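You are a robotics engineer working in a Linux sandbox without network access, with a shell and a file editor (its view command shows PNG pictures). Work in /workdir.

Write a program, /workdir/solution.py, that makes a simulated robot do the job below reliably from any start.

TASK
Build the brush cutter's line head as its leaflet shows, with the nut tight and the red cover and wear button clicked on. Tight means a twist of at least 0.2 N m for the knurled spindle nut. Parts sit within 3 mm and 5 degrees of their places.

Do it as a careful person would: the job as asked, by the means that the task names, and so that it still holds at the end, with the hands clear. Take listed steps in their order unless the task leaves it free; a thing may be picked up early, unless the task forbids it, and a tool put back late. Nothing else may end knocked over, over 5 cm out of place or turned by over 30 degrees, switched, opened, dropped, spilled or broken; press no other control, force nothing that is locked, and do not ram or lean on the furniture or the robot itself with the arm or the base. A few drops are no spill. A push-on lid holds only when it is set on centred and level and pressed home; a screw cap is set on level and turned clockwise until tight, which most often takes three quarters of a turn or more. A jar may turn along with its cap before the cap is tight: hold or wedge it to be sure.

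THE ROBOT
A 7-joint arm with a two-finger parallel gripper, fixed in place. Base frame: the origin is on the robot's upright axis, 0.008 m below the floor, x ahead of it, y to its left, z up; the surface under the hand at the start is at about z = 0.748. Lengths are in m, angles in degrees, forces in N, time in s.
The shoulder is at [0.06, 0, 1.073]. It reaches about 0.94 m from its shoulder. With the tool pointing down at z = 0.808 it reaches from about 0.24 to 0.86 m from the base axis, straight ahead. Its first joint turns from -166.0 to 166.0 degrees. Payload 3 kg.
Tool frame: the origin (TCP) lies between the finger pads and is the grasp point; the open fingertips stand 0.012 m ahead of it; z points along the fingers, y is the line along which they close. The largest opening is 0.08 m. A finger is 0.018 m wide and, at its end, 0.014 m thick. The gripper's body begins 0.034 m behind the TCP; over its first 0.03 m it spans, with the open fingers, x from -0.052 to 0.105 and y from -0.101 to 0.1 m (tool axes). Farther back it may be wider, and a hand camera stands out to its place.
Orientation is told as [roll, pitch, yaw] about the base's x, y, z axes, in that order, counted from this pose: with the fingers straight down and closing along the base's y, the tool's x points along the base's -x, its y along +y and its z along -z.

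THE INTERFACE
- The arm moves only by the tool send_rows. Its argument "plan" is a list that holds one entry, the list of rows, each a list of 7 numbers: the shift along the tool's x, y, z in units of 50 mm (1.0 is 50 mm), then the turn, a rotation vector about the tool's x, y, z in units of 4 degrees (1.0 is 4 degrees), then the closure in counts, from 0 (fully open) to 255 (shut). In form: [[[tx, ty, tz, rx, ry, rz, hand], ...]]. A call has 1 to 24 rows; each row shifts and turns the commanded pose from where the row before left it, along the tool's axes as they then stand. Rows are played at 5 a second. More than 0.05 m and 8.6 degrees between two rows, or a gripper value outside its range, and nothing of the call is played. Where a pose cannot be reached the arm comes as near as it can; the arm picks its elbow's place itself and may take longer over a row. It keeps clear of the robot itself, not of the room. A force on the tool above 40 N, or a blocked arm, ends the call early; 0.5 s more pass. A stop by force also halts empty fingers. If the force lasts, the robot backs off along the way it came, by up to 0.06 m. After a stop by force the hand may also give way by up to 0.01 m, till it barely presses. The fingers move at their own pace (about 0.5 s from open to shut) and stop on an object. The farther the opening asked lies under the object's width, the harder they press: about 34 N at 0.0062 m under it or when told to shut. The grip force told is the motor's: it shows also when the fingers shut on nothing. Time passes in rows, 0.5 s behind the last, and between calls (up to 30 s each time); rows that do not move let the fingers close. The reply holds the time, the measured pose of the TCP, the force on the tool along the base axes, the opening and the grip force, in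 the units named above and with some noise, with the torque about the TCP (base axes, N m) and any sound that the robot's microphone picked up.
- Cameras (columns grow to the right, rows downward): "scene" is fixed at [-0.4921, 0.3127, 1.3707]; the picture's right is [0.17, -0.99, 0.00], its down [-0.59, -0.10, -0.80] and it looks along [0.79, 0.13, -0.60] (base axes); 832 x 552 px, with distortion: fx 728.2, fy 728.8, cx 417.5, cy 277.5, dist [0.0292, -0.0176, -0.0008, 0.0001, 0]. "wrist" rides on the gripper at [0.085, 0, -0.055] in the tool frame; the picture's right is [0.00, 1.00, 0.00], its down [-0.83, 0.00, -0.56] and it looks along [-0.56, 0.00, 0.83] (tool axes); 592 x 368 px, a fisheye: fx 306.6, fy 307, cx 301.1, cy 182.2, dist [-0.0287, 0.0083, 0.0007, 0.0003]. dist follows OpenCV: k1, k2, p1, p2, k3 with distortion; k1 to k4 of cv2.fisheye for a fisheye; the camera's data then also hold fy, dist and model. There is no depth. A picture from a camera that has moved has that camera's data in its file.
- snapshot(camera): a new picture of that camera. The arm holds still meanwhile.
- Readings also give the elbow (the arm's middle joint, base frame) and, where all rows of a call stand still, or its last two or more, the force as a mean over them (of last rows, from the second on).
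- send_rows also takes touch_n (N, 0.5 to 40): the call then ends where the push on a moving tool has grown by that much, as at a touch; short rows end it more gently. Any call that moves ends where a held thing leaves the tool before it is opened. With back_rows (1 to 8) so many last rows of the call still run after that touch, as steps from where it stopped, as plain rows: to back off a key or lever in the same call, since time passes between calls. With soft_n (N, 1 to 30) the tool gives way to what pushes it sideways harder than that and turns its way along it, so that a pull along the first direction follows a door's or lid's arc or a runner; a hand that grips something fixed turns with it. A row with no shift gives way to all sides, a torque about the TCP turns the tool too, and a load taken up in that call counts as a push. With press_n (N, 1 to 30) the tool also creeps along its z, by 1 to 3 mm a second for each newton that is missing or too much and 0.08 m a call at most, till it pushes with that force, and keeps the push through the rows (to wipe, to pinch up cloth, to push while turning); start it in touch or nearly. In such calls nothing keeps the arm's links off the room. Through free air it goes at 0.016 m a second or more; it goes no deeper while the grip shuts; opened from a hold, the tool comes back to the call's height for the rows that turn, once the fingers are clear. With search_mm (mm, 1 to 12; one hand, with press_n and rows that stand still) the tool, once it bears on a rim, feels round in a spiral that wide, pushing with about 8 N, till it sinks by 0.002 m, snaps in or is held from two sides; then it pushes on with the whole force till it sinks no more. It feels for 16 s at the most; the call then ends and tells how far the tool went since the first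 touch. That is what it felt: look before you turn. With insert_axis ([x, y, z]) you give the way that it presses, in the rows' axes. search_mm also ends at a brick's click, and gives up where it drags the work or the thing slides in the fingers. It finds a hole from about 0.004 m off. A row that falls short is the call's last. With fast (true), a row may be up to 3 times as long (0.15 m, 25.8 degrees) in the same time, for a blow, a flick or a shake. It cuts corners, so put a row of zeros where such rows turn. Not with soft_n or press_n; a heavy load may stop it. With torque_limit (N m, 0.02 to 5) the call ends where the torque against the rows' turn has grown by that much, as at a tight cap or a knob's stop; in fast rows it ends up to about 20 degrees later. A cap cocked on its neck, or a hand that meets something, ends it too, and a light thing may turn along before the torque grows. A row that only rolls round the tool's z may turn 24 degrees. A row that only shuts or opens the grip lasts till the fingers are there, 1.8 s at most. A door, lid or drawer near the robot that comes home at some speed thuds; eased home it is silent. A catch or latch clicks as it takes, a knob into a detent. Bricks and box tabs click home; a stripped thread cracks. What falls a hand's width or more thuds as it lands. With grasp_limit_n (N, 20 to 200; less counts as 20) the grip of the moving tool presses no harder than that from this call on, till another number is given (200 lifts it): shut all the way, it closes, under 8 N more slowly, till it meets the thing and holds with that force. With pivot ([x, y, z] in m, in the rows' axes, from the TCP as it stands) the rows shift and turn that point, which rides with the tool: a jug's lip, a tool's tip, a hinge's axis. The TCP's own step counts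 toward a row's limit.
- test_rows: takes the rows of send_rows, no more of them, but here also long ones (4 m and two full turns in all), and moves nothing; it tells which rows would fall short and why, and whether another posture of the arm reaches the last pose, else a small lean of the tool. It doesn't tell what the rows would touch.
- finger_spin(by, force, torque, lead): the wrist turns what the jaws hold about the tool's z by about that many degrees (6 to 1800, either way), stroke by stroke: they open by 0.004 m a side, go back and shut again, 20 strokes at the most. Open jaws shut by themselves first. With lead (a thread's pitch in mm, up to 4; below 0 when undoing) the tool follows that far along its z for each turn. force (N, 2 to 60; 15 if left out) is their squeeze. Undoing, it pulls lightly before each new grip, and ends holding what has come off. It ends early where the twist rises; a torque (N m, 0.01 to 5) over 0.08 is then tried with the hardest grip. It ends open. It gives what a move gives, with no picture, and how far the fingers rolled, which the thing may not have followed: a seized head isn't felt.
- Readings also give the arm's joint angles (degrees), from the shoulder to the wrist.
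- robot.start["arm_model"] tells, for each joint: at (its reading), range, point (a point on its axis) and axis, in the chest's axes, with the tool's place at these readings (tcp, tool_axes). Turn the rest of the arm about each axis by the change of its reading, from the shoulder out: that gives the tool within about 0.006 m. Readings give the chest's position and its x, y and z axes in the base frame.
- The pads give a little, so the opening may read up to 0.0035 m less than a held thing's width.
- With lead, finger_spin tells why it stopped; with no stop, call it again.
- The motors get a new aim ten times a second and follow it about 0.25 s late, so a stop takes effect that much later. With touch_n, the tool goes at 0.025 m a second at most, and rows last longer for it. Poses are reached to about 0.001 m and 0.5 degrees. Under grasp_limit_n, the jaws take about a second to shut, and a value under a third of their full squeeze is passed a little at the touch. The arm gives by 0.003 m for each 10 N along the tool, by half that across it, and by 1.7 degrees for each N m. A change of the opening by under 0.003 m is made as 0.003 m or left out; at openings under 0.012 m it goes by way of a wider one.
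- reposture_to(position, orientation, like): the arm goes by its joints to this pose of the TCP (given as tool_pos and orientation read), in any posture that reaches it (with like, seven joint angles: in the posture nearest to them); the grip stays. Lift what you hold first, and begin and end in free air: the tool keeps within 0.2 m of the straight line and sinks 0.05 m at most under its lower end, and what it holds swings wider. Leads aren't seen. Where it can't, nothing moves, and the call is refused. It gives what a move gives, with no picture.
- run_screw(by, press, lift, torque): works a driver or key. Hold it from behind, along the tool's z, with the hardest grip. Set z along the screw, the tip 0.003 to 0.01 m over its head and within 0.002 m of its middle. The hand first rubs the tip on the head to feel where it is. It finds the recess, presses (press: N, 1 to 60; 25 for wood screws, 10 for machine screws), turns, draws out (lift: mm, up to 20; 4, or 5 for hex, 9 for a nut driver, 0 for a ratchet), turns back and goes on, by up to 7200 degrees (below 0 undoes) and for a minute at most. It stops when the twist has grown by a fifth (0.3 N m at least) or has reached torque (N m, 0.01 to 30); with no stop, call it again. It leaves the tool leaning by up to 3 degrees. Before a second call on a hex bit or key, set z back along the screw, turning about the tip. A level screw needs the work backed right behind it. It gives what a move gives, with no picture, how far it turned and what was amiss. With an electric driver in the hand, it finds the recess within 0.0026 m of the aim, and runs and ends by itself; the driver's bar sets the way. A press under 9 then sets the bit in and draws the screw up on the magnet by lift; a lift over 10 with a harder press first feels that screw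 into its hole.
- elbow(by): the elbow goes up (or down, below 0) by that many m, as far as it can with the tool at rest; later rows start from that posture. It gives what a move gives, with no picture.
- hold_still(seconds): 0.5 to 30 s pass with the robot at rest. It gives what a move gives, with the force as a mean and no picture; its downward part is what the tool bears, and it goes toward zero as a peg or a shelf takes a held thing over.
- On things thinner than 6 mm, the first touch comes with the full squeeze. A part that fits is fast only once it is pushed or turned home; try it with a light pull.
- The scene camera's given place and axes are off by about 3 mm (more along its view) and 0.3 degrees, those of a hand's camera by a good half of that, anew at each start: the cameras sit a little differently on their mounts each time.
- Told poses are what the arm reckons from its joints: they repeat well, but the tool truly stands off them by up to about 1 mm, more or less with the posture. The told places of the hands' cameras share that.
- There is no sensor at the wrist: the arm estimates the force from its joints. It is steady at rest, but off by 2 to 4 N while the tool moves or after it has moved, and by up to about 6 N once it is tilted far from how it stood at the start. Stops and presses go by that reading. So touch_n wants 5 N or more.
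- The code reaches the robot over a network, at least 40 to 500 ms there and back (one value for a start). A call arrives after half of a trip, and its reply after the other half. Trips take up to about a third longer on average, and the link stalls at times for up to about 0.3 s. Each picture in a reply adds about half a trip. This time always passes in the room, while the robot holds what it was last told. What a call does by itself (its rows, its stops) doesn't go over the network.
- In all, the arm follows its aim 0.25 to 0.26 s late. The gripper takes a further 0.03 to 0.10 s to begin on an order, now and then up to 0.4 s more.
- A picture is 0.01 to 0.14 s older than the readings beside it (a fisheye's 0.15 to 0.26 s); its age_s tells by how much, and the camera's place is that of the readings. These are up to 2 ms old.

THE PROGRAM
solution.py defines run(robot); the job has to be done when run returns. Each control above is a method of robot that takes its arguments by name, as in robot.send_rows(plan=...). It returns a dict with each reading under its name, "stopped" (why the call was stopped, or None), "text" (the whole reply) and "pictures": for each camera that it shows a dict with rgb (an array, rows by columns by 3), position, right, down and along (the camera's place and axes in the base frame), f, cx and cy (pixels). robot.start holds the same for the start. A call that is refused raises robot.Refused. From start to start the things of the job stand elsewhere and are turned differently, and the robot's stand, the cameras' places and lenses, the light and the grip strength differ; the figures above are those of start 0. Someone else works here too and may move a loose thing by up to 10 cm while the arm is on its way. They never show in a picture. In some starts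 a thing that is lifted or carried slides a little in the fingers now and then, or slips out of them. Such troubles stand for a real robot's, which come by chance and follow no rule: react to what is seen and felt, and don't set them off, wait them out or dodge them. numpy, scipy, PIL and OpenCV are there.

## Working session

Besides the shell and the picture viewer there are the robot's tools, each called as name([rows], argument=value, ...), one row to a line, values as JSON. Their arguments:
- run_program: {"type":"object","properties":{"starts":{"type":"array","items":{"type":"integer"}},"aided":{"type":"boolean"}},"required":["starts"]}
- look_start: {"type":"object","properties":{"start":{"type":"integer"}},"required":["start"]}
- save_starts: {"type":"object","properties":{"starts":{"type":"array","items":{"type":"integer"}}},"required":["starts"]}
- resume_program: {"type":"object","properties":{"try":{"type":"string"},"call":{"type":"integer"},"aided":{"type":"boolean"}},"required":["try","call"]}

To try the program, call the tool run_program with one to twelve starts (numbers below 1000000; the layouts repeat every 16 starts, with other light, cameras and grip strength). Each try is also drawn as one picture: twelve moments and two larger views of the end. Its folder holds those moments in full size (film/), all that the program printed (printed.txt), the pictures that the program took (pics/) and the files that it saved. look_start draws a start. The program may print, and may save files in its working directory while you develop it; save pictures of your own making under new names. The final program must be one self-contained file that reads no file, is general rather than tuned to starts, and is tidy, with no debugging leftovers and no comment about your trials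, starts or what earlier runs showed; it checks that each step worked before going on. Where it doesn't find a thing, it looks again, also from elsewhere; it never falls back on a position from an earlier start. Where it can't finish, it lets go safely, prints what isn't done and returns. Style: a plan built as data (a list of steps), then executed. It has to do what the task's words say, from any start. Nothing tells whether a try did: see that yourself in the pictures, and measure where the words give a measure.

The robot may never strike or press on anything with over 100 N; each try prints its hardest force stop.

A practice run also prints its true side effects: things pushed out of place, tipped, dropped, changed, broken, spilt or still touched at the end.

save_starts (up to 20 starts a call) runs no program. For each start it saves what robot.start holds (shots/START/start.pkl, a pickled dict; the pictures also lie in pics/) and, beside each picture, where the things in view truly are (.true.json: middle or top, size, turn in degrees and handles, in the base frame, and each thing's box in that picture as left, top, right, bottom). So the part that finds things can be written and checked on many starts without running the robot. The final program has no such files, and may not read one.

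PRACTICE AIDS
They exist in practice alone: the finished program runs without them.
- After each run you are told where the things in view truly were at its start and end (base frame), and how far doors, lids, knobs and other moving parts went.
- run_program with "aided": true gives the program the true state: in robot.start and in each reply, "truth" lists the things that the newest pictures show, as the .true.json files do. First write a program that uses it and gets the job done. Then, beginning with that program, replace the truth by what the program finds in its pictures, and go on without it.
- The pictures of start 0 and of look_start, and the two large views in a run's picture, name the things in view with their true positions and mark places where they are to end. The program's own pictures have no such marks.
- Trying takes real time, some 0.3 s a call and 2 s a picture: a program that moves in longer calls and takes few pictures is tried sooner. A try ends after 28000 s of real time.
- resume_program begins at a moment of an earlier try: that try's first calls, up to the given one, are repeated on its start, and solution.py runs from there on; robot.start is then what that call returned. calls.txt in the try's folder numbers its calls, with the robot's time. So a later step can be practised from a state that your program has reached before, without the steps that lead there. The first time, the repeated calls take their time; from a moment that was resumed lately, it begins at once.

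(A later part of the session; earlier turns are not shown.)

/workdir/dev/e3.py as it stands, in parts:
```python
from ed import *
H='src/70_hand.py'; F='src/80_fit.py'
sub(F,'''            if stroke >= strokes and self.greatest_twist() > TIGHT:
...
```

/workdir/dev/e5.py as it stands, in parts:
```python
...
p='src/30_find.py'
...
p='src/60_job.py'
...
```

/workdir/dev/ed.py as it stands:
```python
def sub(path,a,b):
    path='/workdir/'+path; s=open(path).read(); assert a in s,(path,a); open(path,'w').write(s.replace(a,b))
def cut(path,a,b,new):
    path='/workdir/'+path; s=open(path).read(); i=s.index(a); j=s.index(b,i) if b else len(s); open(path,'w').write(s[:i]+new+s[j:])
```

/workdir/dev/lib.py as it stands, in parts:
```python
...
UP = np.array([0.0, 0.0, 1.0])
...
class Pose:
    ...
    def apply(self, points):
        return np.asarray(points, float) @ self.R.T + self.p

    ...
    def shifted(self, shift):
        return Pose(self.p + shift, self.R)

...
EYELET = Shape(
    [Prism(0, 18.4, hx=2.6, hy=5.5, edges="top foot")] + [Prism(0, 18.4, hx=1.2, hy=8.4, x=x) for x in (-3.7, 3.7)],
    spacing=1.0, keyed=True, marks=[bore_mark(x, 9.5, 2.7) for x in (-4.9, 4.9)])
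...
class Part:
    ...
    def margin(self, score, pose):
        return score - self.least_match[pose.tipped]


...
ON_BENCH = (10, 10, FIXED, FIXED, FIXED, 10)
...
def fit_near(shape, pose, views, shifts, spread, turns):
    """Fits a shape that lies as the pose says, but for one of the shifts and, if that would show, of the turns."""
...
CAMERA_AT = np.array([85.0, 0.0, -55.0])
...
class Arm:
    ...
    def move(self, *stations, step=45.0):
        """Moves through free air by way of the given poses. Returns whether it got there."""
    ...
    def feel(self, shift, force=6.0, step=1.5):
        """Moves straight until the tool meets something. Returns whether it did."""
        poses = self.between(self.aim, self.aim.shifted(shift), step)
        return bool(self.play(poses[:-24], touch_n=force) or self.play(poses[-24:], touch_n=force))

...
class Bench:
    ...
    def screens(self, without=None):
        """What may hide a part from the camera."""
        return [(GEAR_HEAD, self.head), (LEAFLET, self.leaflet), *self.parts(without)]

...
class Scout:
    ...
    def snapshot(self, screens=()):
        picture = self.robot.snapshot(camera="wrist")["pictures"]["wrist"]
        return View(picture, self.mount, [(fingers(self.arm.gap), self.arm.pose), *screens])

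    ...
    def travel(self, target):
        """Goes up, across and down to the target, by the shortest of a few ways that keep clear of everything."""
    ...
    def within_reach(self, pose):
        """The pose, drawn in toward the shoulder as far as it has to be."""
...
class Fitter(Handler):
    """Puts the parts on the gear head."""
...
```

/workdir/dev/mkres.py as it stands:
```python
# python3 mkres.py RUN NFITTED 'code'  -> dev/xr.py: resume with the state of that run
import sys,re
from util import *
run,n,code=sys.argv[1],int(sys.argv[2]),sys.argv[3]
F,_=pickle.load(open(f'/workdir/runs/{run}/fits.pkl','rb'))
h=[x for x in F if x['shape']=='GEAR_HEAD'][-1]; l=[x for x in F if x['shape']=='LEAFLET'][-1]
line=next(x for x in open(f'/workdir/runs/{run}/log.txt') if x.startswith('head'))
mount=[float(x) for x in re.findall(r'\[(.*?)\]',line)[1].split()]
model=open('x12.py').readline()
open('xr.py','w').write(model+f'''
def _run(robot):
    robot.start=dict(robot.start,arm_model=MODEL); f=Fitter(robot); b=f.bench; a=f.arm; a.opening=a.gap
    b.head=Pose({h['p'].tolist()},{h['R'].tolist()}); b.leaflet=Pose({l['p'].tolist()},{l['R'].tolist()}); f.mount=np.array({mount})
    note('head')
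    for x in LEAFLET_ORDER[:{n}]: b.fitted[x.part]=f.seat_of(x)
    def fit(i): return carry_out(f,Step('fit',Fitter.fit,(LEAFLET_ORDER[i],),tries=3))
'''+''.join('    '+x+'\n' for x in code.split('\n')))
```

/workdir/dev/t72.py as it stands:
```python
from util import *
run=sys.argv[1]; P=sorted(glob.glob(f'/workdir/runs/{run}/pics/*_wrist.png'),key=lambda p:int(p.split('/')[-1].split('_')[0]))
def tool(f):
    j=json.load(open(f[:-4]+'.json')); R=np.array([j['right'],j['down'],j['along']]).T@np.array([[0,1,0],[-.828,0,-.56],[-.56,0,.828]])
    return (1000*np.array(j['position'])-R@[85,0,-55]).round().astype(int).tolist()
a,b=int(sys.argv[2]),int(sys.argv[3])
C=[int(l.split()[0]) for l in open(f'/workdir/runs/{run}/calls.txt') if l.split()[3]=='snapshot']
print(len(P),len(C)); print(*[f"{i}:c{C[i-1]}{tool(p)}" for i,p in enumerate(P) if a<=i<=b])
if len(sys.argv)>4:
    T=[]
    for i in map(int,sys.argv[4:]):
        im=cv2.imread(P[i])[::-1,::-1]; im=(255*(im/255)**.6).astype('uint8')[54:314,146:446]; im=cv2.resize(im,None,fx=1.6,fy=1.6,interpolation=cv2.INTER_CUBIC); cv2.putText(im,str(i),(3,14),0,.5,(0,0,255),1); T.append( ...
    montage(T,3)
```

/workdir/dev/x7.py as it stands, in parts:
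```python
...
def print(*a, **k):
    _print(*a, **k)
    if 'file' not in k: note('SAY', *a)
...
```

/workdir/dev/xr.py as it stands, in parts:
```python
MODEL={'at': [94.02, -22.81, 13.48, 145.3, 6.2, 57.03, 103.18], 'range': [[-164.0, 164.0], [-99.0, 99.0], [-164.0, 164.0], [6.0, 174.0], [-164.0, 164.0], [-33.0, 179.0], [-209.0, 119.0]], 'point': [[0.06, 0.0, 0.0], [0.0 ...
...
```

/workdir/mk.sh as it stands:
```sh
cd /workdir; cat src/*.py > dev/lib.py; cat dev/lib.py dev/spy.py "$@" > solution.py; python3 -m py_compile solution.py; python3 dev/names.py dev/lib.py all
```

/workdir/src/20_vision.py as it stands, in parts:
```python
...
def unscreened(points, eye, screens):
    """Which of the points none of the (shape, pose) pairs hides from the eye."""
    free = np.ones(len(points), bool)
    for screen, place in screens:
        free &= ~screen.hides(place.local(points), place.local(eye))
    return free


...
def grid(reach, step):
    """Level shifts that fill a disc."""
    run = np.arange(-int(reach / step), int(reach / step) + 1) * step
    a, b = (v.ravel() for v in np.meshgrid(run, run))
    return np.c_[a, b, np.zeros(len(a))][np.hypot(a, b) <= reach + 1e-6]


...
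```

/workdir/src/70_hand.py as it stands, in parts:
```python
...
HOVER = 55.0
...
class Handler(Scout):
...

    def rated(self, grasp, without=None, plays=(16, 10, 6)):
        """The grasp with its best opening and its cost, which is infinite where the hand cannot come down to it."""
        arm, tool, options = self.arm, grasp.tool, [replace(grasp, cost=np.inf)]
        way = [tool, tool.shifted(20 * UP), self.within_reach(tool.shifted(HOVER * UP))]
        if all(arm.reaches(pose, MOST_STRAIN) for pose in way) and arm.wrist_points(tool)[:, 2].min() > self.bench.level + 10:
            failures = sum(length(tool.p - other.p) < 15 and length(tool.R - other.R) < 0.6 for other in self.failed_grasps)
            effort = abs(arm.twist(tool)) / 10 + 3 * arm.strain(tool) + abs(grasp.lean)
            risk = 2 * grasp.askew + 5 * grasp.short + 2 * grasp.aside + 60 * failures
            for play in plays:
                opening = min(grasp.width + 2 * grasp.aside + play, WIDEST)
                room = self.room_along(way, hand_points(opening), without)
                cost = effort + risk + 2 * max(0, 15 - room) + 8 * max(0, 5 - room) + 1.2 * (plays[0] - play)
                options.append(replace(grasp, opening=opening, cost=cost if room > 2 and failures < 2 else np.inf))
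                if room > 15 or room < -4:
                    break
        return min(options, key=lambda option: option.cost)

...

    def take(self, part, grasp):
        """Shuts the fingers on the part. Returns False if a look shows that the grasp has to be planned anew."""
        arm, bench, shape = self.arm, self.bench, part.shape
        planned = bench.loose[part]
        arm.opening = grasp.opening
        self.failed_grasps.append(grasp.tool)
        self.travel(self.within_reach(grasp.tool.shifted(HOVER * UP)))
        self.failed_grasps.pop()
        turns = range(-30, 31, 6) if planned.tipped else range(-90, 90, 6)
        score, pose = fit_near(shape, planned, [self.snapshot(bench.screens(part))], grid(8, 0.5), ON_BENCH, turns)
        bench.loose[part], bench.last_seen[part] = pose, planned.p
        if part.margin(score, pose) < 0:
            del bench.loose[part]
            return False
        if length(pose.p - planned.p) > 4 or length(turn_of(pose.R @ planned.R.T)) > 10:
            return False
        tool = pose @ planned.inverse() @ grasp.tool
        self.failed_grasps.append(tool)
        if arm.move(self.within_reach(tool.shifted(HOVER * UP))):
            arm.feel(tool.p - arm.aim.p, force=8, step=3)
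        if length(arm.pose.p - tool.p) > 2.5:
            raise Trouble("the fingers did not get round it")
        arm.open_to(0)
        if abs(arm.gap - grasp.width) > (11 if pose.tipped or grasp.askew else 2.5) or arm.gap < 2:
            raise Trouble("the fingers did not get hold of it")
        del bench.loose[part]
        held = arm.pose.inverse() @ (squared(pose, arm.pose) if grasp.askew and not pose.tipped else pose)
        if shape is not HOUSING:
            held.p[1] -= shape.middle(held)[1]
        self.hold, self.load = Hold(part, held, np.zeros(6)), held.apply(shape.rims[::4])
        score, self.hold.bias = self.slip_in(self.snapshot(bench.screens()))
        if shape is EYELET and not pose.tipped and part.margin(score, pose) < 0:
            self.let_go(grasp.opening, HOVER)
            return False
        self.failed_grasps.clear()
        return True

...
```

View /workdir/pics/a.png

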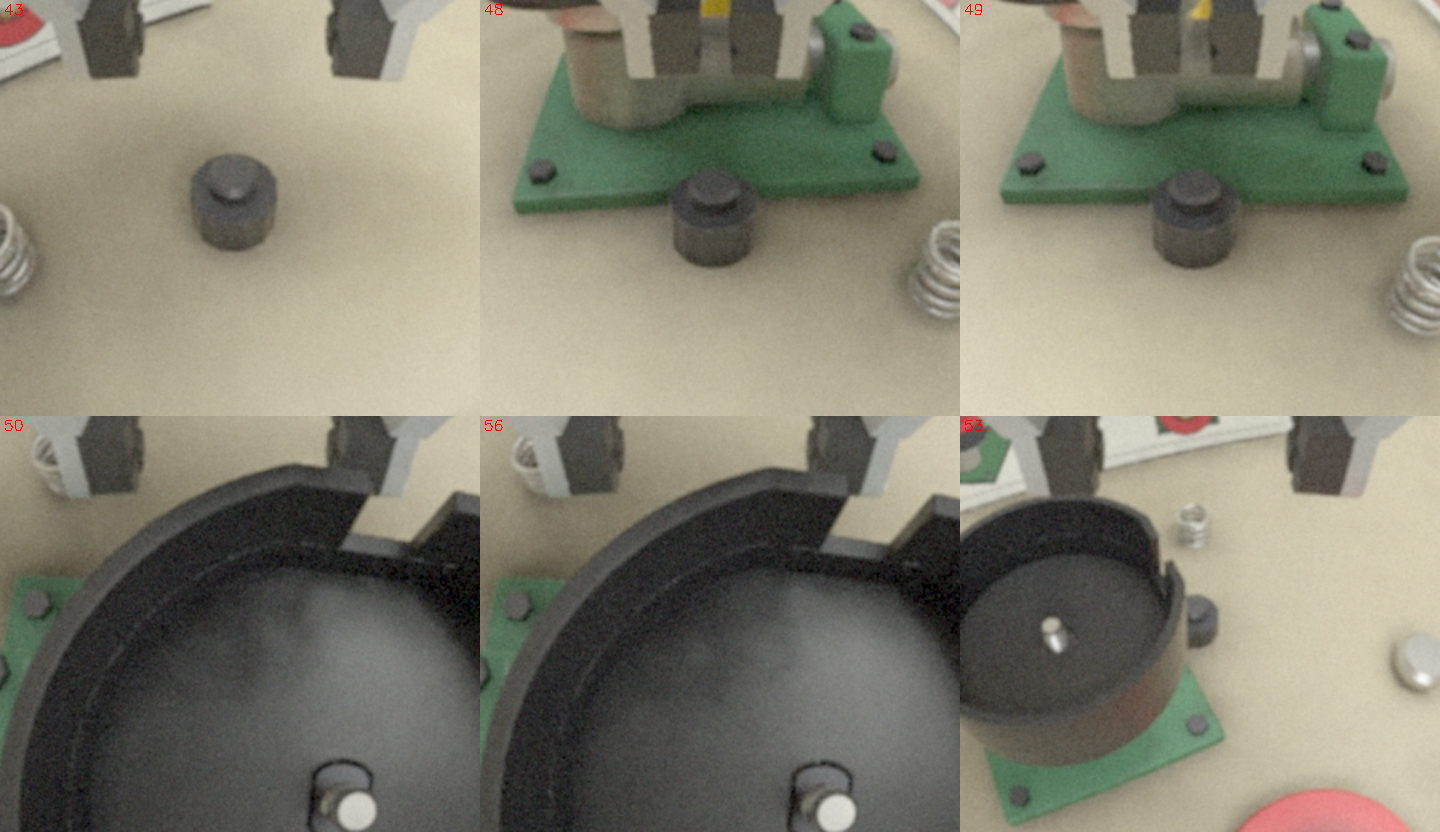

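```bash
cd /workdir/dev && sed -n 1,94p ../src/20_vision.py | grep -n -A8 "def unscreened\|def sees"; cat > e7.py <<'E'
from ed import *
H='src/70_hand.py'
sub(H,'''    def rated(self, grasp, without=None, plays=(16, 10, 6)):
''','''    def hovering(self, tool):
        return self.within_reach(tool.shifted(HOVER * UP))

    def is_blind(self, tool, without):
        """Whether other things hide the grasp point from the camera while the tool hovers over it."""
        return not unscreened(tool.p + grid(8, 8), self.hovering(tool).apply(CAMERA_AT), self.bench.screens(without)).all()

    def rated(self, grasp, without=None, plays=(16, 10, 6)):
''')
sub(H,"way = [tool, tool.shifted(20 * UP), self.within_reach(tool.shifted(HOVER * UP))]","way = [tool, tool.shifted(20 * UP), self.hovering(tool)]")
sub(H,"2 * grasp.aside + 60 * failures","2 * grasp.aside + 60 * failures + 40 * self.is_blind(tool, without)")
sub(H,'''    def take(self, part, grasp):
        """Shuts the fingers on the part. Returns False if a look shows that the grasp has to be planned anew."""
        arm, bench, shape = self.arm, self.bench, part.shape
        planned = bench.loose[part]
        arm.opening = grasp.opening
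        self.failed_grasps.append(grasp.tool)
        self.travel(self.within_reach(grasp.tool.shifted(HOVER * UP)))
        self.failed_grasps.pop()
        turns = range(-30, 31, 6) if planned.tipped else range(-90, 90, 6)
        score, pose = fit_near(shape, planned, [self.snapshot(bench.screens(part))], grid(8, 0.5), ON_BENCH, turns)
        bench.loose[part], bench.last_seen[part] = pose, planned.p
        if part.margin(score, pose) < 0:
            del bench.loose[part]
            return False
        if length''','''    def look_again(self, part):
        """Looks whether the part still lies about where it is known to. Returns its pose, or None."""
        bench, known = self.bench, self.bench.loose.pop(part)
        turns = range(-30, 31, 6) if known.tipped else range(-90, 90, 6)
        score, pose = fit_near(part.shape, known, [self.snapshot(bench.screens(part))], grid(8, 0.5), ON_BENCH, turns)
        bench.last_seen[part] = known.p
        if part.margin(score, pose) > 0:
            bench.loose[part] = pose
        return bench.loose.get(part)

    def take(self, part, grasp):
        """Shuts the fingers on the part. Returns False if a look shows that the grasp has to be planned anew."""
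        arm, bench, shape = self.arm, self.bench, part.shape
        planned, blind = bench.loose[part], self.is_blind(grasp.tool, part)
        arm.opening = grasp.opening
        self.failed_grasps.append(grasp.tool)
        self.travel(self.hovering(grasp.tool))
        pose = planned if blind else self.look_again(part)
        if not pose:
            return False
        self.failed_grasps.pop()
        if length''')
sub(H,"if arm.move(self.within_reach(tool.shifted(HOVER * UP))):","if arm.move(self.hovering(tool)):")
sub(H,"if shape is EYELET and not pose.tipped and part.margin(score, pose) < 0:","if shape is EYELET and not (pose.tipped or blind) and part.margin(score, pose) < 0:")
E
python3 e7.py; cd ..; sh mk.sh dev/x7.py; cd dev; python3 t72.py 086_start334331 30 140; cat ../runs/086_start334331/printed.txt
```

```text
10:def unscreened(points, eye, screens):
11-    """Which of the points none of the (shape, pose) pairs hides from the eye."""
12-    free = np.ones(len(points), bool)
13-    for screen, place in screens:
14-        free &= ~screen.hides(place.local(points), place.local(eye))
15-    return free
16-
17-
18-class View:
--
68:    def sees(self, points):
69-        return self.shows(self.project(points), 10) & unscreened(points, self.pose.p, self.screens)
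70-
71-    def busyness(self):
72-        """From 0 on the plain bench top to 1 on sharp detail."""
73-        energy = sum((cv2.Sobel(self.tone, cv2.CV_32F, dx, 1 - dx, ksize=5, scale=1 / 128) ** 2).sum(axis=2) for dx in (0, 1))
74-        return energy / (energy + 12 * np.median(energy) + 2e-4)
75-
76-    def colour_of(self, middle, radius):
unused local seat in press_home
151 150
30:c68[432, 527, 919] 31:c70[232, 536, 919] 32:c72[160, 442, 804] 33:c74[152, 444, 804] 34:c77[126, 636, 803] 35:c81[125, 636, 748] 36:c85[257, 529, 843] 37:c92[257, 529, 859] 38:c94[258, 531, 859] 39:c97[-15, 720, 806] 40:c101[-17, 722, 751] 41:c105[257, 529, 845] 42:c111[257, 529, 862] 43:c113[258, 530, 861] 44:c116[45, 772, 808] 45:c120[45, 773, 753] 46:c131[108, 432, 814] 47:c135[108, 433, 759] 48:c139[290, 497, 855] 49:c145[257, 529, 886] 50:c147[258, 531, 885] 51:c150[82, 379, 807] 52:c154[82, 380, 751] 53:c158[257, 529, 866] 54:c256[257, 529, 883] 55:c258[258, 531, 882] 56:c260[257, 529, 886] 57:c262[258, 531, 886] 58:c265[36, 609, 805] 59:c269[36, 607, 750] 60:c277[81, 540, 903] 61:c279[205, 518, 903] 62:c281[136, 486, 903] 63:c283[97, 575, 800] 64:c285[89, 573, 799] 65:c288[93, 569, 802] 66:c292[92, 570, 747] 67:c303[78, 560, 805] 68:c307[77, 562, 750] 69:c318[77, 569, 805] 70:c322[77, 569, 750] 71:c330[30, 582, 919] 72:c332[33, 342, 919] 73:c334[223, 330, 919] 74:c336[421, 347, 919] 75:c338[431, 527, 920] 76:c340[232, 536, 919] 77:c342[160, 443, 804] 78:c344[156, 444, 804] 79:c346[306, 309, 804] 80:c348[298, 313, 804] 81:c350[122, 559, 803] 82:c352[112, 558, 803] 83:c355[155, 440, 805] 84:c359[155, 440, 749] 85:c363[213, 529, 864] 86:c371[212, 530, 893] 87:c373[213, 531, 893] 88:c376[119, 561, 802] 89:c380[120, 561, 748] 90:c393[93, 583, 805] 91:c401[92, 584, 805] 92:c408[30, 581, 919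] 93:c410[33, 342, 919] 94:c412[223, 330, 919] 95:c414[421, 347, 919] 96:c416[432, 527, 919] 97:c418[233, 535, 919] 98:c420[101, 595, 804] 99:c422[93, 594, 804] 100:c425[104, 597, 805] 101:c429[104, 597, 750] 102:c440[97, 590, 805] 103:c444[96, 591, 750] 104:c448[301, 529, 864] 105:c454[301, 530, 892] 106:c456[302, 531, 893] 107:c459[370, 500, 806] 108:c463[369, 500, 750] 109:c467[256, 529, 866] 110:c473[257, 530, 897] 111:c475[258, 531, 897] 112:c478[452, 626, 830] 113:c482[452, 627, 775] 114:c486[257, 528, 896] 115:c493[257, 529, 890] 116:c495[258, 531, 891] 117:c498[404, 390, 814] 118:c502[404, 391, 759] 119:c510[304, 469, 902] 120:c512[407, 396, 903] 121:c514[330, 396, 903] 122:c516[423, 420, 821] 123:c518[424, 416, 821] 124:c521[425, 419, 814] 125:c525[424, 418, 759] 126:c533[30, 582, 919] 127:c535[33, 342, 919] 128:c537[222, 330, 919] 129:c539[420, 347, 919] 130:c541[431, 527, 919] 131:c543[232, 535, 919] 132:c545[339, 501, 821] 133:c547[341, 498, 821] 134:c550[342, 500, 816] 135:c554[343, 500, 761] 136:c565[416, 430, 813] 137:c569[417, 429, 759] 138:c573[256, 529, 880] 139:c579[257, 529, 914] 140:c581[258, 530, 914]
Trying to fit the first eyelet: it slipped out of the fingers.
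Trying to fit the first eyelet: it slipped out of the fingers.
Trying to fit the second eyelet: the fingers did not get round it.
Trying to fit the second eyelet: the fingers did not get round it.
Trying to fit the bump knob: it slipped out of the fingers.
Trying to fit the bump knob: it slipped out of the fingers.
The line head is built.
```

```bash
cd /workdir/dev && python3 t72.py 086_start334331 0 0 88 90 91 98 100 102; sed -n 376,408p ../runs/086_start334331/calls.txt | awk '{printf "%s:%s:%s ", $1,$2,$4}'
```

```text
151 150
0:c629[190, 338, 1063]
376:681.1:snapshot 377:682.2:send_rows 378:686.6:send_rows 379:687.5:send_rows 380:687.6:snapshot 381:688.3:test_rows 382:689.9:send_rows 383:691.9:send_rows 384:697.4:send_rows 385:701.3:send_rows 386:703.5:send_rows 387:707.5:send_rows 388:708.5:send_rows 389:709.6:send_rows 390:709.7:test_rows 391:715.3:send_rows 392:717.4:send_rows 393:717.5:snapshot 394:718.6:send_rows 395:723.0:send_rows 396:723.9:send_rows 397:724.7:send_rows 398:726.0:send_rows 399:726.1:test_rows 400:728.0:send_rows 401:728.0:snapshot 402:729.1:send_rows 403:734.0:send_rows 404:734.9:send_rows 405:735.9:send_rows 406:737.3:send_rows 407:740.4:send_rows 408:740.4:snapshot 
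```

View /workdir/pics/a.png

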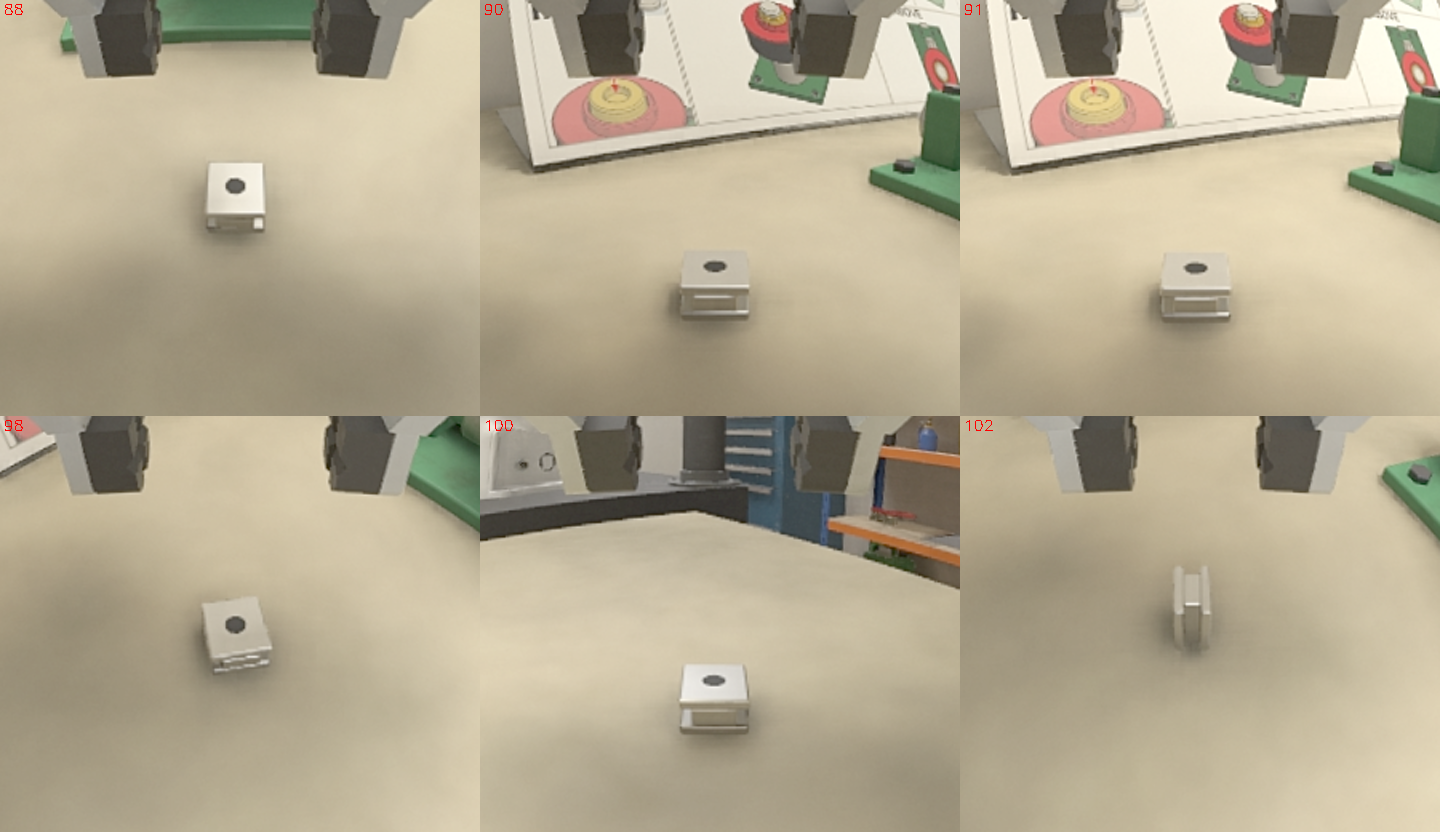

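```bash
cd /workdir && head -1 dev/x12.py > dev/xr.py && cat >> dev/xr.py <<'E'

def _run(robot):
    robot.start=dict(robot.start,arm_model=MODEL); f=Fitter(robot); a=f.arm; a.opening=a.gap
    print(a.pose.p.round(1),a.joints,a.force)
    print(a.feel(-55*UP,8,3)); print(a.reply['text'])
E
sh mk.sh dev/x7.py dev/xr.py
```

```text
unused local seat in press_home
```

resume_program(try="086_start334331", call=394, aided=true)

```text
start 334331: the program ran to its end; ended at 723 s after 1 calls; force stops 0; side effects: none; picture: runs/087_start334331/film.png
truly, at the start (base frame, m): grass cup middle [0.126, 0.637, 0.74], turned -66.0 degrees; drive plate middle [-0.015, 0.721, 0.74], turned -175.0 degrees; spool housing middle [0.093, 0.477, 0.752], turned -26.0 degrees; line eyelet middle [0.239, 0.461, 0.743], turned -93.0 degrees; line eyelet middle [0.044, 0.771, 0.743], turned 128.0 degrees; bump spring middle [0.37, 0.498, 0.744], turned -51.0 degrees; wound line spool middle [0.452, 0.627, 0.753], turned 119.0 degrees; bump knob middle [0.405, 0.39, 0.748], turned -128.0 degrees; knurled spindle nut middle [0.083, 0.38, 0.745], turned 27.0 degrees; spool cover middle [0.525, 0.5, 0.744], turned -173.0 degrees; wear button middle [0.325, 0.409, 0.741], turned 124.0 degrees
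truly, at the end (base frame, m): grass cup middle [0.257, 0.53, 0.79], turned -102.0 degrees; drive plate middle [0.257, 0.529, 0.793], turned 174.0 degrees; spool housing middle [0.257, 0.529, 0.817], turned 0.0 degrees; line eyelet middle [0.213, 0.53, 0.824], turned 0.0 degrees; line eyelet middle [0.097, 0.59, 0.739], turned -127.0 degrees; bump spring middle [0.37, 0.498, 0.744], turned -51.0 degrees; wound line spool middle [0.452, 0.627, 0.753], turned 119.0 degrees; bump knob middle [0.405, 0.39, 0.748], turned -128.0 degrees; knurled spindle nut middle [0.258, 0.529, 0.814], turned 4.0 degrees; spool cover middle [0.525, 0.5, 0.744], turned -173.0 degrees; wear button middle [0.325, 0.409, 0.741], turned 124.0 degrees; line head leaflet middle [0.295, 0.808, 0.866], turned -2.0 degrees
[ 93.5 584.1 805.7] [128.4, 42.3, -48.1, 124.7, -68.3, -10.6, 110.2] [ 3.8 -1.8 -1.2]
False
clock: 723.0
tool_pos: [0.0935, 0.5838, 0.799]
orientation: [0.2, -33.0, 56.4]
force: [1.8, -1.7, -1.3]
ft_torque: [0.05, 0.11, -0.05]
finger_gap: 0.032
gripper_force: 0.0
joint angles: [129.4, 44.3, -49.3, 124.4, -67.4, -12.1, 110.8]
elbow: [-0.0561, 0.2399, 1.261]
joints allow a turn about the tool's z of: [0.0, -50.0]
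chest position: [-0.0001, 0.0001, 1.0727]
chest axes: [[1.0, 0.0, 0.0], [0.0, 1.0, 0.0], [0.0, 0.0, 1.0]]
```

```bash
cd /workdir && sh mk.sh dev/x7.py; cat lg.sh; cat dev/sum.py
```

```text
unused local seat in press_home
# brief log of a run
sed -n '/^head/,$p' /workdir/runs/$1/log.txt | grep -v -E '^#[0-9]+ [0-9]+s  plan=[0-9]+ (touch_n=[0-9.]+ )?\[.* g [0-9.]+ [0-9]+( J \[[-0-9, ]+\])?( stopped in row [0-9]+: touch)?$' | grep -v -E '^#[0-9]+ (pic|test_rows.*every row is in reach)' | cut -c1-420
# one-line summaries of runs
import glob,re,sys
for r in sorted(glob.glob('/workdir/runs/'+sys.argv[1]+'*'),key=lambda r:int(r.split('start')[1])):
    out=[];n=0;prev=''
    for l in open(r+'/log.txt'):
        w=l.split()
        if l.startswith('TAKE'):
            if n>1: out.append('p%d'%n)
            n=0; m=re.search(r'tilt (\d+) lean (-?\d+)',l); out.append(l[5:].split(' [')[0].split()[-1][:3]+('/t'+m[1] if m[1]!='0' else '')+('/l'+m[2] if m[2]!='0' else ''))
        if l.startswith('  over'): n+=1
        if l.startswith('INSPECT'):
            if n>1: out.append('p%d'%n)
            n=0
        if l.startswith('  slip'):
            z=float(re.findall(r'-?\d+\.?\d*',l)[4])
            if abs(z)>1.2: out.append('slid%.1f'%z)
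        if l.startswith('  twist'): out.append('T'+w[1])
        if l.startswith('DROP'): out.append('DROP'+re.sub(' +',' ',l[l.index('['):].strip()))
        if l.startswith('  UNKNOWN'): out.append('U:'+l[10:].split(' [')[0].split()[-1][:3]+re.sub(' +',' ',l[l.index('['):].strip()))
        if l.startswith('SEARCH'): out.append('S')
        if l.startswith('SAY Try') or l.startswith('SAY Put'): out.append('!'+l.split(': ')[1][:22].strip()+'!')
        if 'passed its limit' in l: out.append('FORCE'+w[0])
        if l.startswith('Traceback'): out.append('CRASH')
    print(r.split('start')[1]+':',*out)
```

run_program(starts=[324136,8,11,100,4,121,2011,112,884375,119,2003,12], aided=true)

```text
start 324136: the program ran to its end; ended at 755 s after 437 calls; force stops 0; side effects: none; picture: runs/088_start324136/film.png
truly, at the start (base frame, m): grass cup middle [0.096, 0.552, 0.756], turned -94.0 degrees; drive plate middle [0.007, 0.37, 0.756], turned 83.0 degrees; spool housing middle [0.12, 0.428, 0.768], turned -5.0 degrees; line eyelet middle [0.344, 0.658, 0.759], turned 19.0 degrees; line eyelet middle [0.016, 0.629, 0.759], turned 66.0 degrees; bump spring middle [0.412, 0.6, 0.76], turned 53.0 degrees; wound line spool middle [0.513, 0.353, 0.769], turned -54.0 degrees; bump knob middle [0.202, 0.58, 0.764], turned 86.0 degrees; knurled spindle nut middle [0.478, 0.569, 0.761], turned -117.0 degrees; spool cover middle [0.353, 0.386, 0.76], turned -170.0 degrees; wear button middle [0.472, 0.452, 0.757], turned 95.0 degrees
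truly, at the end (base frame, m): spool housing middle [0.305, 0.52, 0.833], turned -4.0 degrees; line eyelet middle [0.261, 0.523, 0.84], turned -5.0 degrees; line eyelet middle [0.349, 0.517, 0.84], turned -4.0 degrees; bump knob middle [0.305, 0.52, 0.86], turned 142.0 degrees; spool cover middle [0.305, 0.52, 0.855], turned -165.0 degrees; wear button middle [0.305, 0.52, 0.876], turned 110.0 degrees; line head leaflet middle [0.357, 0.796, 0.882], turned -10.0 degrees
Trying to fit the grass cup: it slipped out of the fingers.
Trying to fit the spool cover: it slipped out of the fingers.
The line head is built.

start 8: the program ran to its end; ended at 789 s after 441 calls; force stops 0; side effects: none; picture: runs/088_start8/film.png
truly, at the start (base frame, m): grass cup middle [0.096, 0.552, 0.738], turned -94.0 degrees; drive plate middle [0.007, 0.37, 0.738], turned 83.0 degrees; spool housing middle [0.12, 0.428, 0.75], turned -5.0 degrees; line eyelet middle [0.344, 0.658, 0.742], turned 19.0 degrees; line eyelet middle [0.016, 0.629, 0.742], turned 66.0 degrees; bump spring middle [0.412, 0.6, 0.743], turned 53.0 degrees; wound line spool middle [0.513, 0.353, 0.751], turned -54.0 degrees; bump knob middle [0.202, 0.58, 0.746], turned 86.0 degrees; knurled spindle nut middle [0.478, 0.569, 0.743], turned -117.0 degrees; spool cover middle [0.353, 0.386, 0.742], turned -170.0 degrees; wear button middle [0.472, 0.452, 0.74], turned 95.0 degrees; line head leaflet middle [0.357, 0.797, 0.865], turned -10.0 degrees
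truly, at the end (base frame, m): spool housing middle [0.305, 0.52, 0.815], turned -5.0 degrees; line eyelet middle [0.261, 0.524, 0.823], turned 175.0 degrees; line eyelet middle [0.349, 0.516, 0.823], turned -5.0 degrees; bump knob middle [0.305, 0.52, 0.843], turned 142.0 degrees; spool cover middle [0.305, 0.52, 0.837], turned -166.0 degrees; wear button middle [0.305, 0.52, 0.859], turned 110.0 degrees; line head leaflet middle [0.357, 0.797, 0.865], turned -10.0 degrees
Trying to keep the first eyelet in reach: it slipped out of the fingers.
The line head is built.

start 11: the program ran to its end; ended at 838 s after 464 calls; force stops 0; side effects: none; picture: runs/088_start11/film.png
truly, at the start (base frame, m): grass cup middle [0.126, 0.637, 0.751], turned -66.0 degrees; drive plate middle [-0.015, 0.721, 0.751], turned -175.0 degrees; spool housing middle [0.093, 0.477, 0.763], turned -26.0 degrees; line eyelet middle [0.239, 0.461, 0.754], turned -93.0 degrees; line eyelet middle [0.044, 0.771, 0.754], turned 128.0 degrees; bump spring middle [0.37, 0.498, 0.755], turned -51.0 degrees; wound line spool middle [0.452, 0.627, 0.764], turned 119.0 degrees; bump knob middle [0.405, 0.39, 0.759], turned -128.0 degrees; knurled spindle nut middle [0.083, 0.38, 0.756], turned 27.0 degrees; spool cover middle [0.525, 0.5, 0.755], turned -173.0 degrees; wear button middle [0.325, 0.409, 0.752], turned 124.0 degrees; base gasket middle [0.668, 0.41, 0.76], turned 0.0 degrees; copper head gasket middle [0.758, 0.41, 0.76], turned 0.0 degrees; cylinder head middle [0.683, 0.54, 0.759], turned 0.0 degrees
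truly, at the end (base frame, m): spool housing middle [0.258, 0.529, 0.828], turned -1.0 degrees; line eyelet middle [0.214, 0.53, 0.835], turned 179.0 degrees; bump knob middle [0.257, 0.529, 0.855], turned -104.0 degrees; spool cover middle [0.258, 0.529, 0.85], turned -153.0 degrees; wear button middle [0.257, 0.529, 0.871], turned 125.0 degrees; line head leaflet middle [0.295, 0.808, 0.877], turned -2.0 degrees
Trying to fit the first eyelet: it slipped out of the fingers.
Trying to fit the line spool: it slipped out of the fingers.
The line head is built.

start 100: the program ran to its end; ended at 801 s after 392 calls; force stops 0; side effects: none; picture: runs/088_start100/film.png
truly, at the start (base frame, m): grass cup middle [0.487, 0.174, 0.738], turned -179.0 degrees; drive plate middle [0.279, 0.356, 0.738], turned -85.0 degrees; spool housing middle [0.412, 0.446, 0.75], turned -104.0 degrees; line eyelet middle [0.527, 0.474, 0.742], turned -59.0 degrees; line eyelet middle [0.471, 0.551, 0.742], turned 159.0 degrees; bump spring middle [0.426, 0.293, 0.743], turned 97.0 degrees; wound line spool middle [0.613, 0.164, 0.751], turned 66.0 degrees; bump knob middle [0.737, 0.279, 0.746], turned -157.0 degrees; knurled spindle nut middle [0.437, 0.602, 0.743], turned 138.0 degrees; spool cover middle [0.83, 0.17, 0.742], turned -158.0 degrees; wear button middle [0.505, 0.273, 0.74], turned 122.0 degrees
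truly, at the end (base frame, m): spool housing middle [0.564, 0.314, 0.815], turned 141.0 degrees; line eyelet middle [0.53, 0.343, 0.823], turned -40.0 degrees; bump knob middle [0.564, 0.315, 0.843], turned -147.0 degrees; spool cover middle [0.564, 0.314, 0.837], turned -138.0 degrees; wear button middle [0.564, 0.315, 0.859], turned 112.0 degrees; line head leaflet middle [0.784, 0.479, 0.865], turned -42.0 degrees
The line head is built.

start 4: the program ran to its end; ended at 678 s after 386 calls; force stops 0; side effects: none; picture: runs/088_start4/film.png
truly, at the start (base frame, m): grass cup middle [0.487, 0.174, 0.75], turned -179.0 degrees; drive plate middle [0.279, 0.356, 0.749], turned -85.0 degrees; spool housing middle [0.412, 0.446, 0.761], turned -104.0 degrees; line eyelet middle [0.527, 0.474, 0.753], turned -59.0 degrees; line eyelet middle [0.471, 0.551, 0.753], turned 159.0 degrees; bump spring middle [0.426, 0.293, 0.754], turned 97.0 degrees; wound line spool middle [0.613, 0.164, 0.763], turned 66.0 degrees; bump knob middle [0.737, 0.279, 0.757], turned -157.0 degrees; knurled spindle nut middle [0.437, 0.602, 0.755], turned 138.0 degrees; spool cover middle [0.83, 0.17, 0.754], turned -158.0 degrees; wear button middle [0.505, 0.273, 0.751], turned 122.0 degrees
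truly, at the end (base frame, m): spool housing middle [0.565, 0.314, 0.827], turned 141.0 degrees; line eyelet middle [0.531, 0.342, 0.834], turned -39.0 degrees; bump knob middle [0.565, 0.314, 0.854], turned -146.0 degrees; spool cover middle [0.565, 0.314, 0.849], turned -138.0 degrees; wear button middle [0.565, 0.314, 0.87], turned 113.0 degrees; line head leaflet middle [0.784, 0.479, 0.876], turned -42.0 degrees
The line head is built.

start 121: the program ran to its end; ended at 801 s after 447 calls; force stops 0; side effects: none; picture: runs/088_start121/film.png
truly, at the start (base frame, m): grass cup middle [0.393, 0.398, 0.755], turned -129.0 degrees; drive plate middle [0.092, 0.62, 0.755], turned -52.0 degrees; spool housing middle [0.091, 0.477, 0.767], turned -35.0 degrees; line eyelet middle [-0.008, 0.409, 0.759], turned -35.0 degrees; line eyelet middle [0.115, 0.765, 0.759], turned 153.0 degrees; bump spring middle [0.202, 0.464, 0.76], turned -48.0 degrees; wound line spool middle [0.431, 0.525, 0.768], turned 154.0 degrees; bump knob middle [0.267, 0.466, 0.763], turned -81.0 degrees; knurled spindle nut middle [0.192, 0.533, 0.76], turned 87.0 degrees; spool cover middle [0.57, 0.571, 0.759], turned 168.0 degrees; wear button middle [0.492, 0.415, 0.757], turned 62.0 degrees; line head leaflet middle [0.389, 0.817, 0.882], turned -6.0 degrees
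truly, at the end (base frame, m): spool housing middle [0.295, 0.578, 0.832], turned -4.0 degrees; line eyelet middle [0.251, 0.581, 0.84], turned 176.0 degrees; bump knob middle [0.295, 0.578, 0.86], turned -85.0 degrees; spool cover middle [0.295, 0.578, 0.855], turned -176.0 degrees; wear button middle [0.295, 0.578, 0.876], turned 89.0 degrees; line head leaflet middle [0.389, 0.817, 0.882], turned -6.0 degrees
Trying to fit the drive plate: it slipped out of the fingers.
Trying to fit the first eyelet: it slipped out of the fingers.
The line head is built.

start 2011: the program ran to its end; ended at 705 s after 401 calls; force stops 0; side effects: none; picture: runs/088_start2011/film.png
truly, at the start (base frame, m): grass cup middle [0.126, 0.637, 0.751], turned -66.0 degrees; drive plate middle [-0.015, 0.721, 0.751], turned -175.0 degrees; spool housing middle [0.093, 0.477, 0.763], turned -26.0 degrees; line eyelet middle [0.239, 0.461, 0.754], turned -93.0 degrees; line eyelet middle [0.044, 0.771, 0.754], turned 128.0 degrees; bump spring middle [0.37, 0.498, 0.755], turned -51.0 degrees; wound line spool middle [0.452, 0.627, 0.764], turned 119.0 degrees; bump knob middle [0.405, 0.39, 0.759], turned -128.0 degrees; knurled spindle nut middle [0.083, 0.38, 0.756], turned 27.0 degrees; spool cover middle [0.525, 0.5, 0.755], turned -173.0 degrees; wear button middle [0.324, 0.41, 0.752], turned 124.0 degrees
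truly, at the end (base frame, m): spool housing middle [0.257, 0.529, 0.828], turned 1.0 degrees; line eyelet middle [0.213, 0.528, 0.835], turned 2.0 degrees; line eyelet middle [0.301, 0.531, 0.835], turned -179.0 degrees; bump knob middle [0.257, 0.53, 0.856], turned -108.0 degrees; spool cover middle [0.257, 0.529, 0.85], turned -153.0 degrees; wear button middle [0.257, 0.53, 0.871], turned 124.0 degrees; line head leaflet middle [0.295, 0.808, 0.878], turned -2.0 degrees
truly, parts that move: door lever turns from 0 (shut) to 40 (open) degrees: -0 at the start, -0 to -0 on the way, -0 at the end
The line head is built.

start 112: the program ran to its end; ended at 733 s after 427 calls; force stops 0; side effects: none; picture: runs/088_start112/film.png
truly, at the start (base frame, m): grass cup middle [0.238, 0.379, 0.738], turned 17.0 degrees; drive plate middle [-0.03, 0.656, 0.738], turned 68.0 degrees; spool housing middle [0.02, 0.451, 0.75], turned 132.0 degrees; line eyelet middle [0.388, 0.59, 0.741], turned 94.0 degrees; line eyelet middle [0.095, 0.751, 0.741], turned -101.0 degrees; bump spring middle [0.432, 0.425, 0.742], turned -51.0 degrees; wound line spool middle [0.355, 0.468, 0.751], turned -177.0 degrees; bump knob middle [0.53, 0.341, 0.746], turned 105.0 degrees; knurled spindle nut middle [0.146, 0.406, 0.743], turned -153.0 degrees; spool cover middle [0.499, 0.515, 0.742], turned -31.0 degrees; wear button middle [0.098, 0.597, 0.739], turned -59.0 degrees; line head leaflet middle [0.344, 0.768, 0.864], turned -5.0 degrees
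truly, at the end (base frame, m): spool housing middle [0.241, 0.51, 0.815], turned 173.0 degrees; line eyelet middle [0.197, 0.516, 0.822], turned -7.0 degrees; line eyelet middle [0.284, 0.504, 0.822], turned -7.0 degrees; bump knob middle [0.241, 0.51, 0.842], turned 138.0 degrees; spool cover middle [0.241, 0.51, 0.837], turned -8.0 degrees; wear button middle [0.241, 0.51, 0.858], turned -76.0 degrees; line head leaflet middle [0.344, 0.768, 0.864], turned -5.0 degrees
Trying to fit the drive plate: the fingers did not get hold of it.
The line head is built.

start 884375: the program ran to its end; ended at 673 s after 398 calls; force stops 0; side effects: none; picture: runs/088_start884375/film.png
truly, at the start (base frame, m): grass cup middle [0.236, 0.441, 0.749], turned -87.0 degrees; drive plate middle [0.408, 0.353, 0.748], turned 54.0 degrees; spool housing middle [0.392, 0.535, 0.76], turned -57.0 degrees; line eyelet middle [0.286, 0.49, 0.752], turned 169.0 degrees; line eyelet middle [0.572, 0.274, 0.752], turned -164.0 degrees; bump spring middle [0.445, 0.428, 0.753], turned -139.0 degrees; wound line spool middle [0.686, 0.169, 0.762], turned 161.0 degrees; bump knob middle [0.654, 0.293, 0.756], turned -34.0 degrees; knurled spindle nut middle [0.479, 0.596, 0.754], turned -113.0 degrees; spool cover middle [0.792, 0.235, 0.753], turned -30.0 degrees; wear button middle [0.703, 0.374, 0.75], turned 103.0 degrees
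truly, at the end (base frame, m): spool housing middle [0.553, 0.388, 0.826], turned -41.0 degrees; line eyelet middle [0.586, 0.359, 0.833], turned 138.0 degrees; line eyelet middle [0.52, 0.417, 0.833], turned 139.0 degrees; bump knob middle [0.554, 0.388, 0.853], turned 8.0 degrees; spool cover middle [0.553, 0.388, 0.848], turned -3.0 degrees; wear button middle [0.554, 0.388, 0.869], turned -47.0 degrees; line head leaflet middle [0.726, 0.58, 0.875], turned -39.0 degrees
Trying to fit the spool cover: it slipped out of the fingers.
The line head is built.

start 119: the program ran to its end; ended at 677 s after 372 calls; force stops 0; side effects: none; picture: runs/088_start119/film.png
truly, at the start (base frame, m): grass cup middle [0.236, 0.441, 0.749], turned -87.0 degrees; drive plate middle [0.408, 0.353, 0.749], turned 54.0 degrees; spool housing middle [0.392, 0.535, 0.761], turned -57.0 degrees; line eyelet middle [0.286, 0.489, 0.752], turned 169.0 degrees; line eyelet middle [0.572, 0.274, 0.752], turned -164.0 degrees; bump spring middle [0.445, 0.428, 0.753], turned -139.0 degrees; wound line spool middle [0.686, 0.169, 0.762], turned 161.0 degrees; bump knob middle [0.654, 0.292, 0.757], turned -34.0 degrees; knurled spindle nut middle [0.479, 0.596, 0.754], turned -113.0 degrees; spool cover middle [0.792, 0.235, 0.753], turned -30.0 degrees; wear button middle [0.703, 0.374, 0.75], turned 103.0 degrees
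truly, at the end (base frame, m): spool housing middle [0.554, 0.387, 0.826], turned -42.0 degrees; line eyelet middle [0.587, 0.358, 0.834], turned 138.0 degrees; line eyelet middle [0.521, 0.416, 0.834], turned 138.0 degrees; bump knob middle [0.554, 0.387, 0.854], turned -3.0 degrees; spool cover middle [0.554, 0.387, 0.848], turned -10.0 degrees; wear button middle [0.554, 0.387, 0.869], turned -46.0 degrees; line head leaflet middle [0.726, 0.58, 0.876], turned -39.0 degrees
The line head is built.

start 2003: the program ran to its end; ended at 902 s after 464 calls; force stops 0; side effects: none; picture: runs/088_start2003/film.png
truly, at the start (base frame, m): grass cup middle [0.448, 0.4, 0.742], turned 44.0 degrees; drive plate middle [0.387, 0.232, 0.742], turned 156.0 degrees; spool housing middle [0.278, 0.398, 0.754], turned -118.0 degrees; line eyelet middle [0.639, 0.415, 0.746], turned -159.0 degrees; line eyelet middle [0.482, 0.707, 0.746], turned 128.0 degrees; bump spring middle [0.645, 0.325, 0.747], turned -160.0 degrees; wound line spool middle [0.485, 0.261, 0.755], turned -108.0 degrees; bump knob middle [0.571, 0.105, 0.75], turned -52.0 degrees; knurled spindle nut middle [0.409, 0.577, 0.747], turned -12.0 degrees; spool cover middle [0.77, 0.16, 0.746], turned -34.0 degrees; wear button middle [0.658, 0.255, 0.744], turned 159.0 degrees
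truly, at the end (base frame, m): spool housing middle [0.515, 0.344, 0.819], turned 140.0 degrees; line eyelet middle [0.481, 0.373, 0.827], turned -41.0 degrees; line eyelet middle [0.549, 0.316, 0.827], turned 140.0 degrees; bump knob middle [0.516, 0.345, 0.847], turned -46.0 degrees; spool cover middle [0.515, 0.344, 0.841], turned -5.0 degrees; wear button middle [0.516, 0.345, 0.863], turned 179.0 degrees; line head leaflet middle [0.744, 0.503, 0.869], turned -44.0 degrees
truly, parts that move: door lever turns from 0 (shut) to 40 (open) degrees: -0 at the start, -0 to -0 on the way, -0 at the end
Trying to keep the second eyelet in reach: it slipped out of the fingers.
Trying to fit the bump knob: it slipped out of the fingers.
The line head is built.

start 12: the program ran to its end; ended at 690 s after 389 calls; force stops 0; side effects: none; picture: runs/088_start12/film.png
truly, at the start (base frame, m): grass cup middle [0.642, 0.193, 0.742], turned -175.0 degrees; drive plate middle [0.622, 0.463, 0.742], turned 57.0 degrees; spool housing middle [0.43, 0.491, 0.754], turned -35.0 degrees; line eyelet middle [0.401, 0.356, 0.745], turned 152.0 degrees; line eyelet middle [0.292, 0.382, 0.745], turned -53.0 degrees; bump spring middle [0.559, 0.085, 0.746], turned -128.0 degrees; wound line spool middle [0.49, 0.36, 0.755], turned -67.0 degrees; bump knob middle [0.469, 0.227, 0.75], turned 125.0 degrees; knurled spindle nut middle [0.591, 0.603, 0.747], turned 23.0 degrees; spool cover middle [0.762, 0.112, 0.746], turned 112.0 degrees; wear button middle [0.685, -0.014, 0.743], turned 122.0 degrees
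truly, at the end (base frame, m): spool housing middle [0.613, 0.313, 0.819], turned -48.0 degrees; line eyelet middle [0.584, 0.346, 0.826], turned -48.0 degrees; bump knob middle [0.614, 0.313, 0.847], turned 129.0 degrees; spool cover middle [0.613, 0.313, 0.841], turned 135.0 degrees; wear button middle [0.614, 0.313, 0.862], turned -175.0 degrees; line head leaflet middle [0.85, 0.47, 0.869], turned -46.0 degrees
The line head is built.
```

```bash
cd /workdir && python3 dev/sum.py 088; cd dev; python3 mkres.py 088_start324136 3 'f.survey(); b.last_seen[SPINDLE_NUT]=np.array([377,539,761.]); b.loose.pop(SPINDLE_NUT,None)
fit(3)'; cd ..; sh mk.sh dev/x7.py dev/xr.py
```

```text
4: cup pla but/l12 hou nut slid3.8 T0.45 eye eye spr spo slid4.2 p2 kno cov but
8: cup pla eye !it slipped out of the! S U:eye[ -1. 165. 5.] tilt 90 pic 38 eye/t90/l12 hou nut T0.33 p3 eye/t90/l33 eye p2 eye p6 spr p2 spo kno cov but
11: cup pla eye/l12 eye/l30 hou nut T0.51 eye !it slipped out of the! S U:eye[-120. 31. 10.] tilt 0 pic 54 eye eye spr spo !it slipped out of the! S U:spo[116. 25. 20.] tilt 0 pic 76 spo kno cov but
12: cup pla slid1.4 nut/l12 hou nut T0.30 eye eye spr spo kno cov but
100: cup pla but/l12 hou nut T0.47 eye p3 eye slid2.0 spr spo kno cov but
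112: cup pla !the fingers did not ge! pla S U:pla[-240. 47. 6.] tilt 0 pic 31 pla eye eye/l38 hou nut T0.33 p2 eye p2 eye p3 spr p2 spo kno cov but
119: cup pla hou nut T0.41 eye slid2.0 eye p2 spr spo kno cov but
121: cup pla !it slipped out of the! S U:pla[-204. 29. 6.] tilt 0 pic 33 pla hou nut T0.28 eye !it slipped out of the! S U:eye[-169. 175. 9.] tilt 90 pic 57 eye/t90/l-22 eye/t90/l33 eye p2 eye spr spo kno cov but
2003: cup pla eye eye/l12 !it slipped out of the! S U:eye[-245. 54. 10.] tilt 0 pic 40 spo hou nut T0.41 p3 eye p8 eye p2 spr spo kno !it slipped out of the! S U:kno[ 74. -82. 14.] tilt 0 pic 81 kno cov but
2011: cup pla eye/l12 eye/l30 hou slid1.8 nut T0.46 p2 eye eye spr spo kno cov but
324136: cup !it slipped out of the! S U:cup[-209. 14. 6.] tilt 0 pic 30 cup pla eye hou nut T0.44 eye p2 eye spr slid1.4 spo kno cov !it slipped out of the! S U:cov[ 59. -129. 11.] tilt 0 pic 86 cov but
884375: cup pla hou nut T0.45 p2 eye p4 eye p2 spr spo kno cov !it slipped out of the! S U:cov[273. 32. 10.] tilt 0 pic 73 cov but
unused local seat in press_home
```

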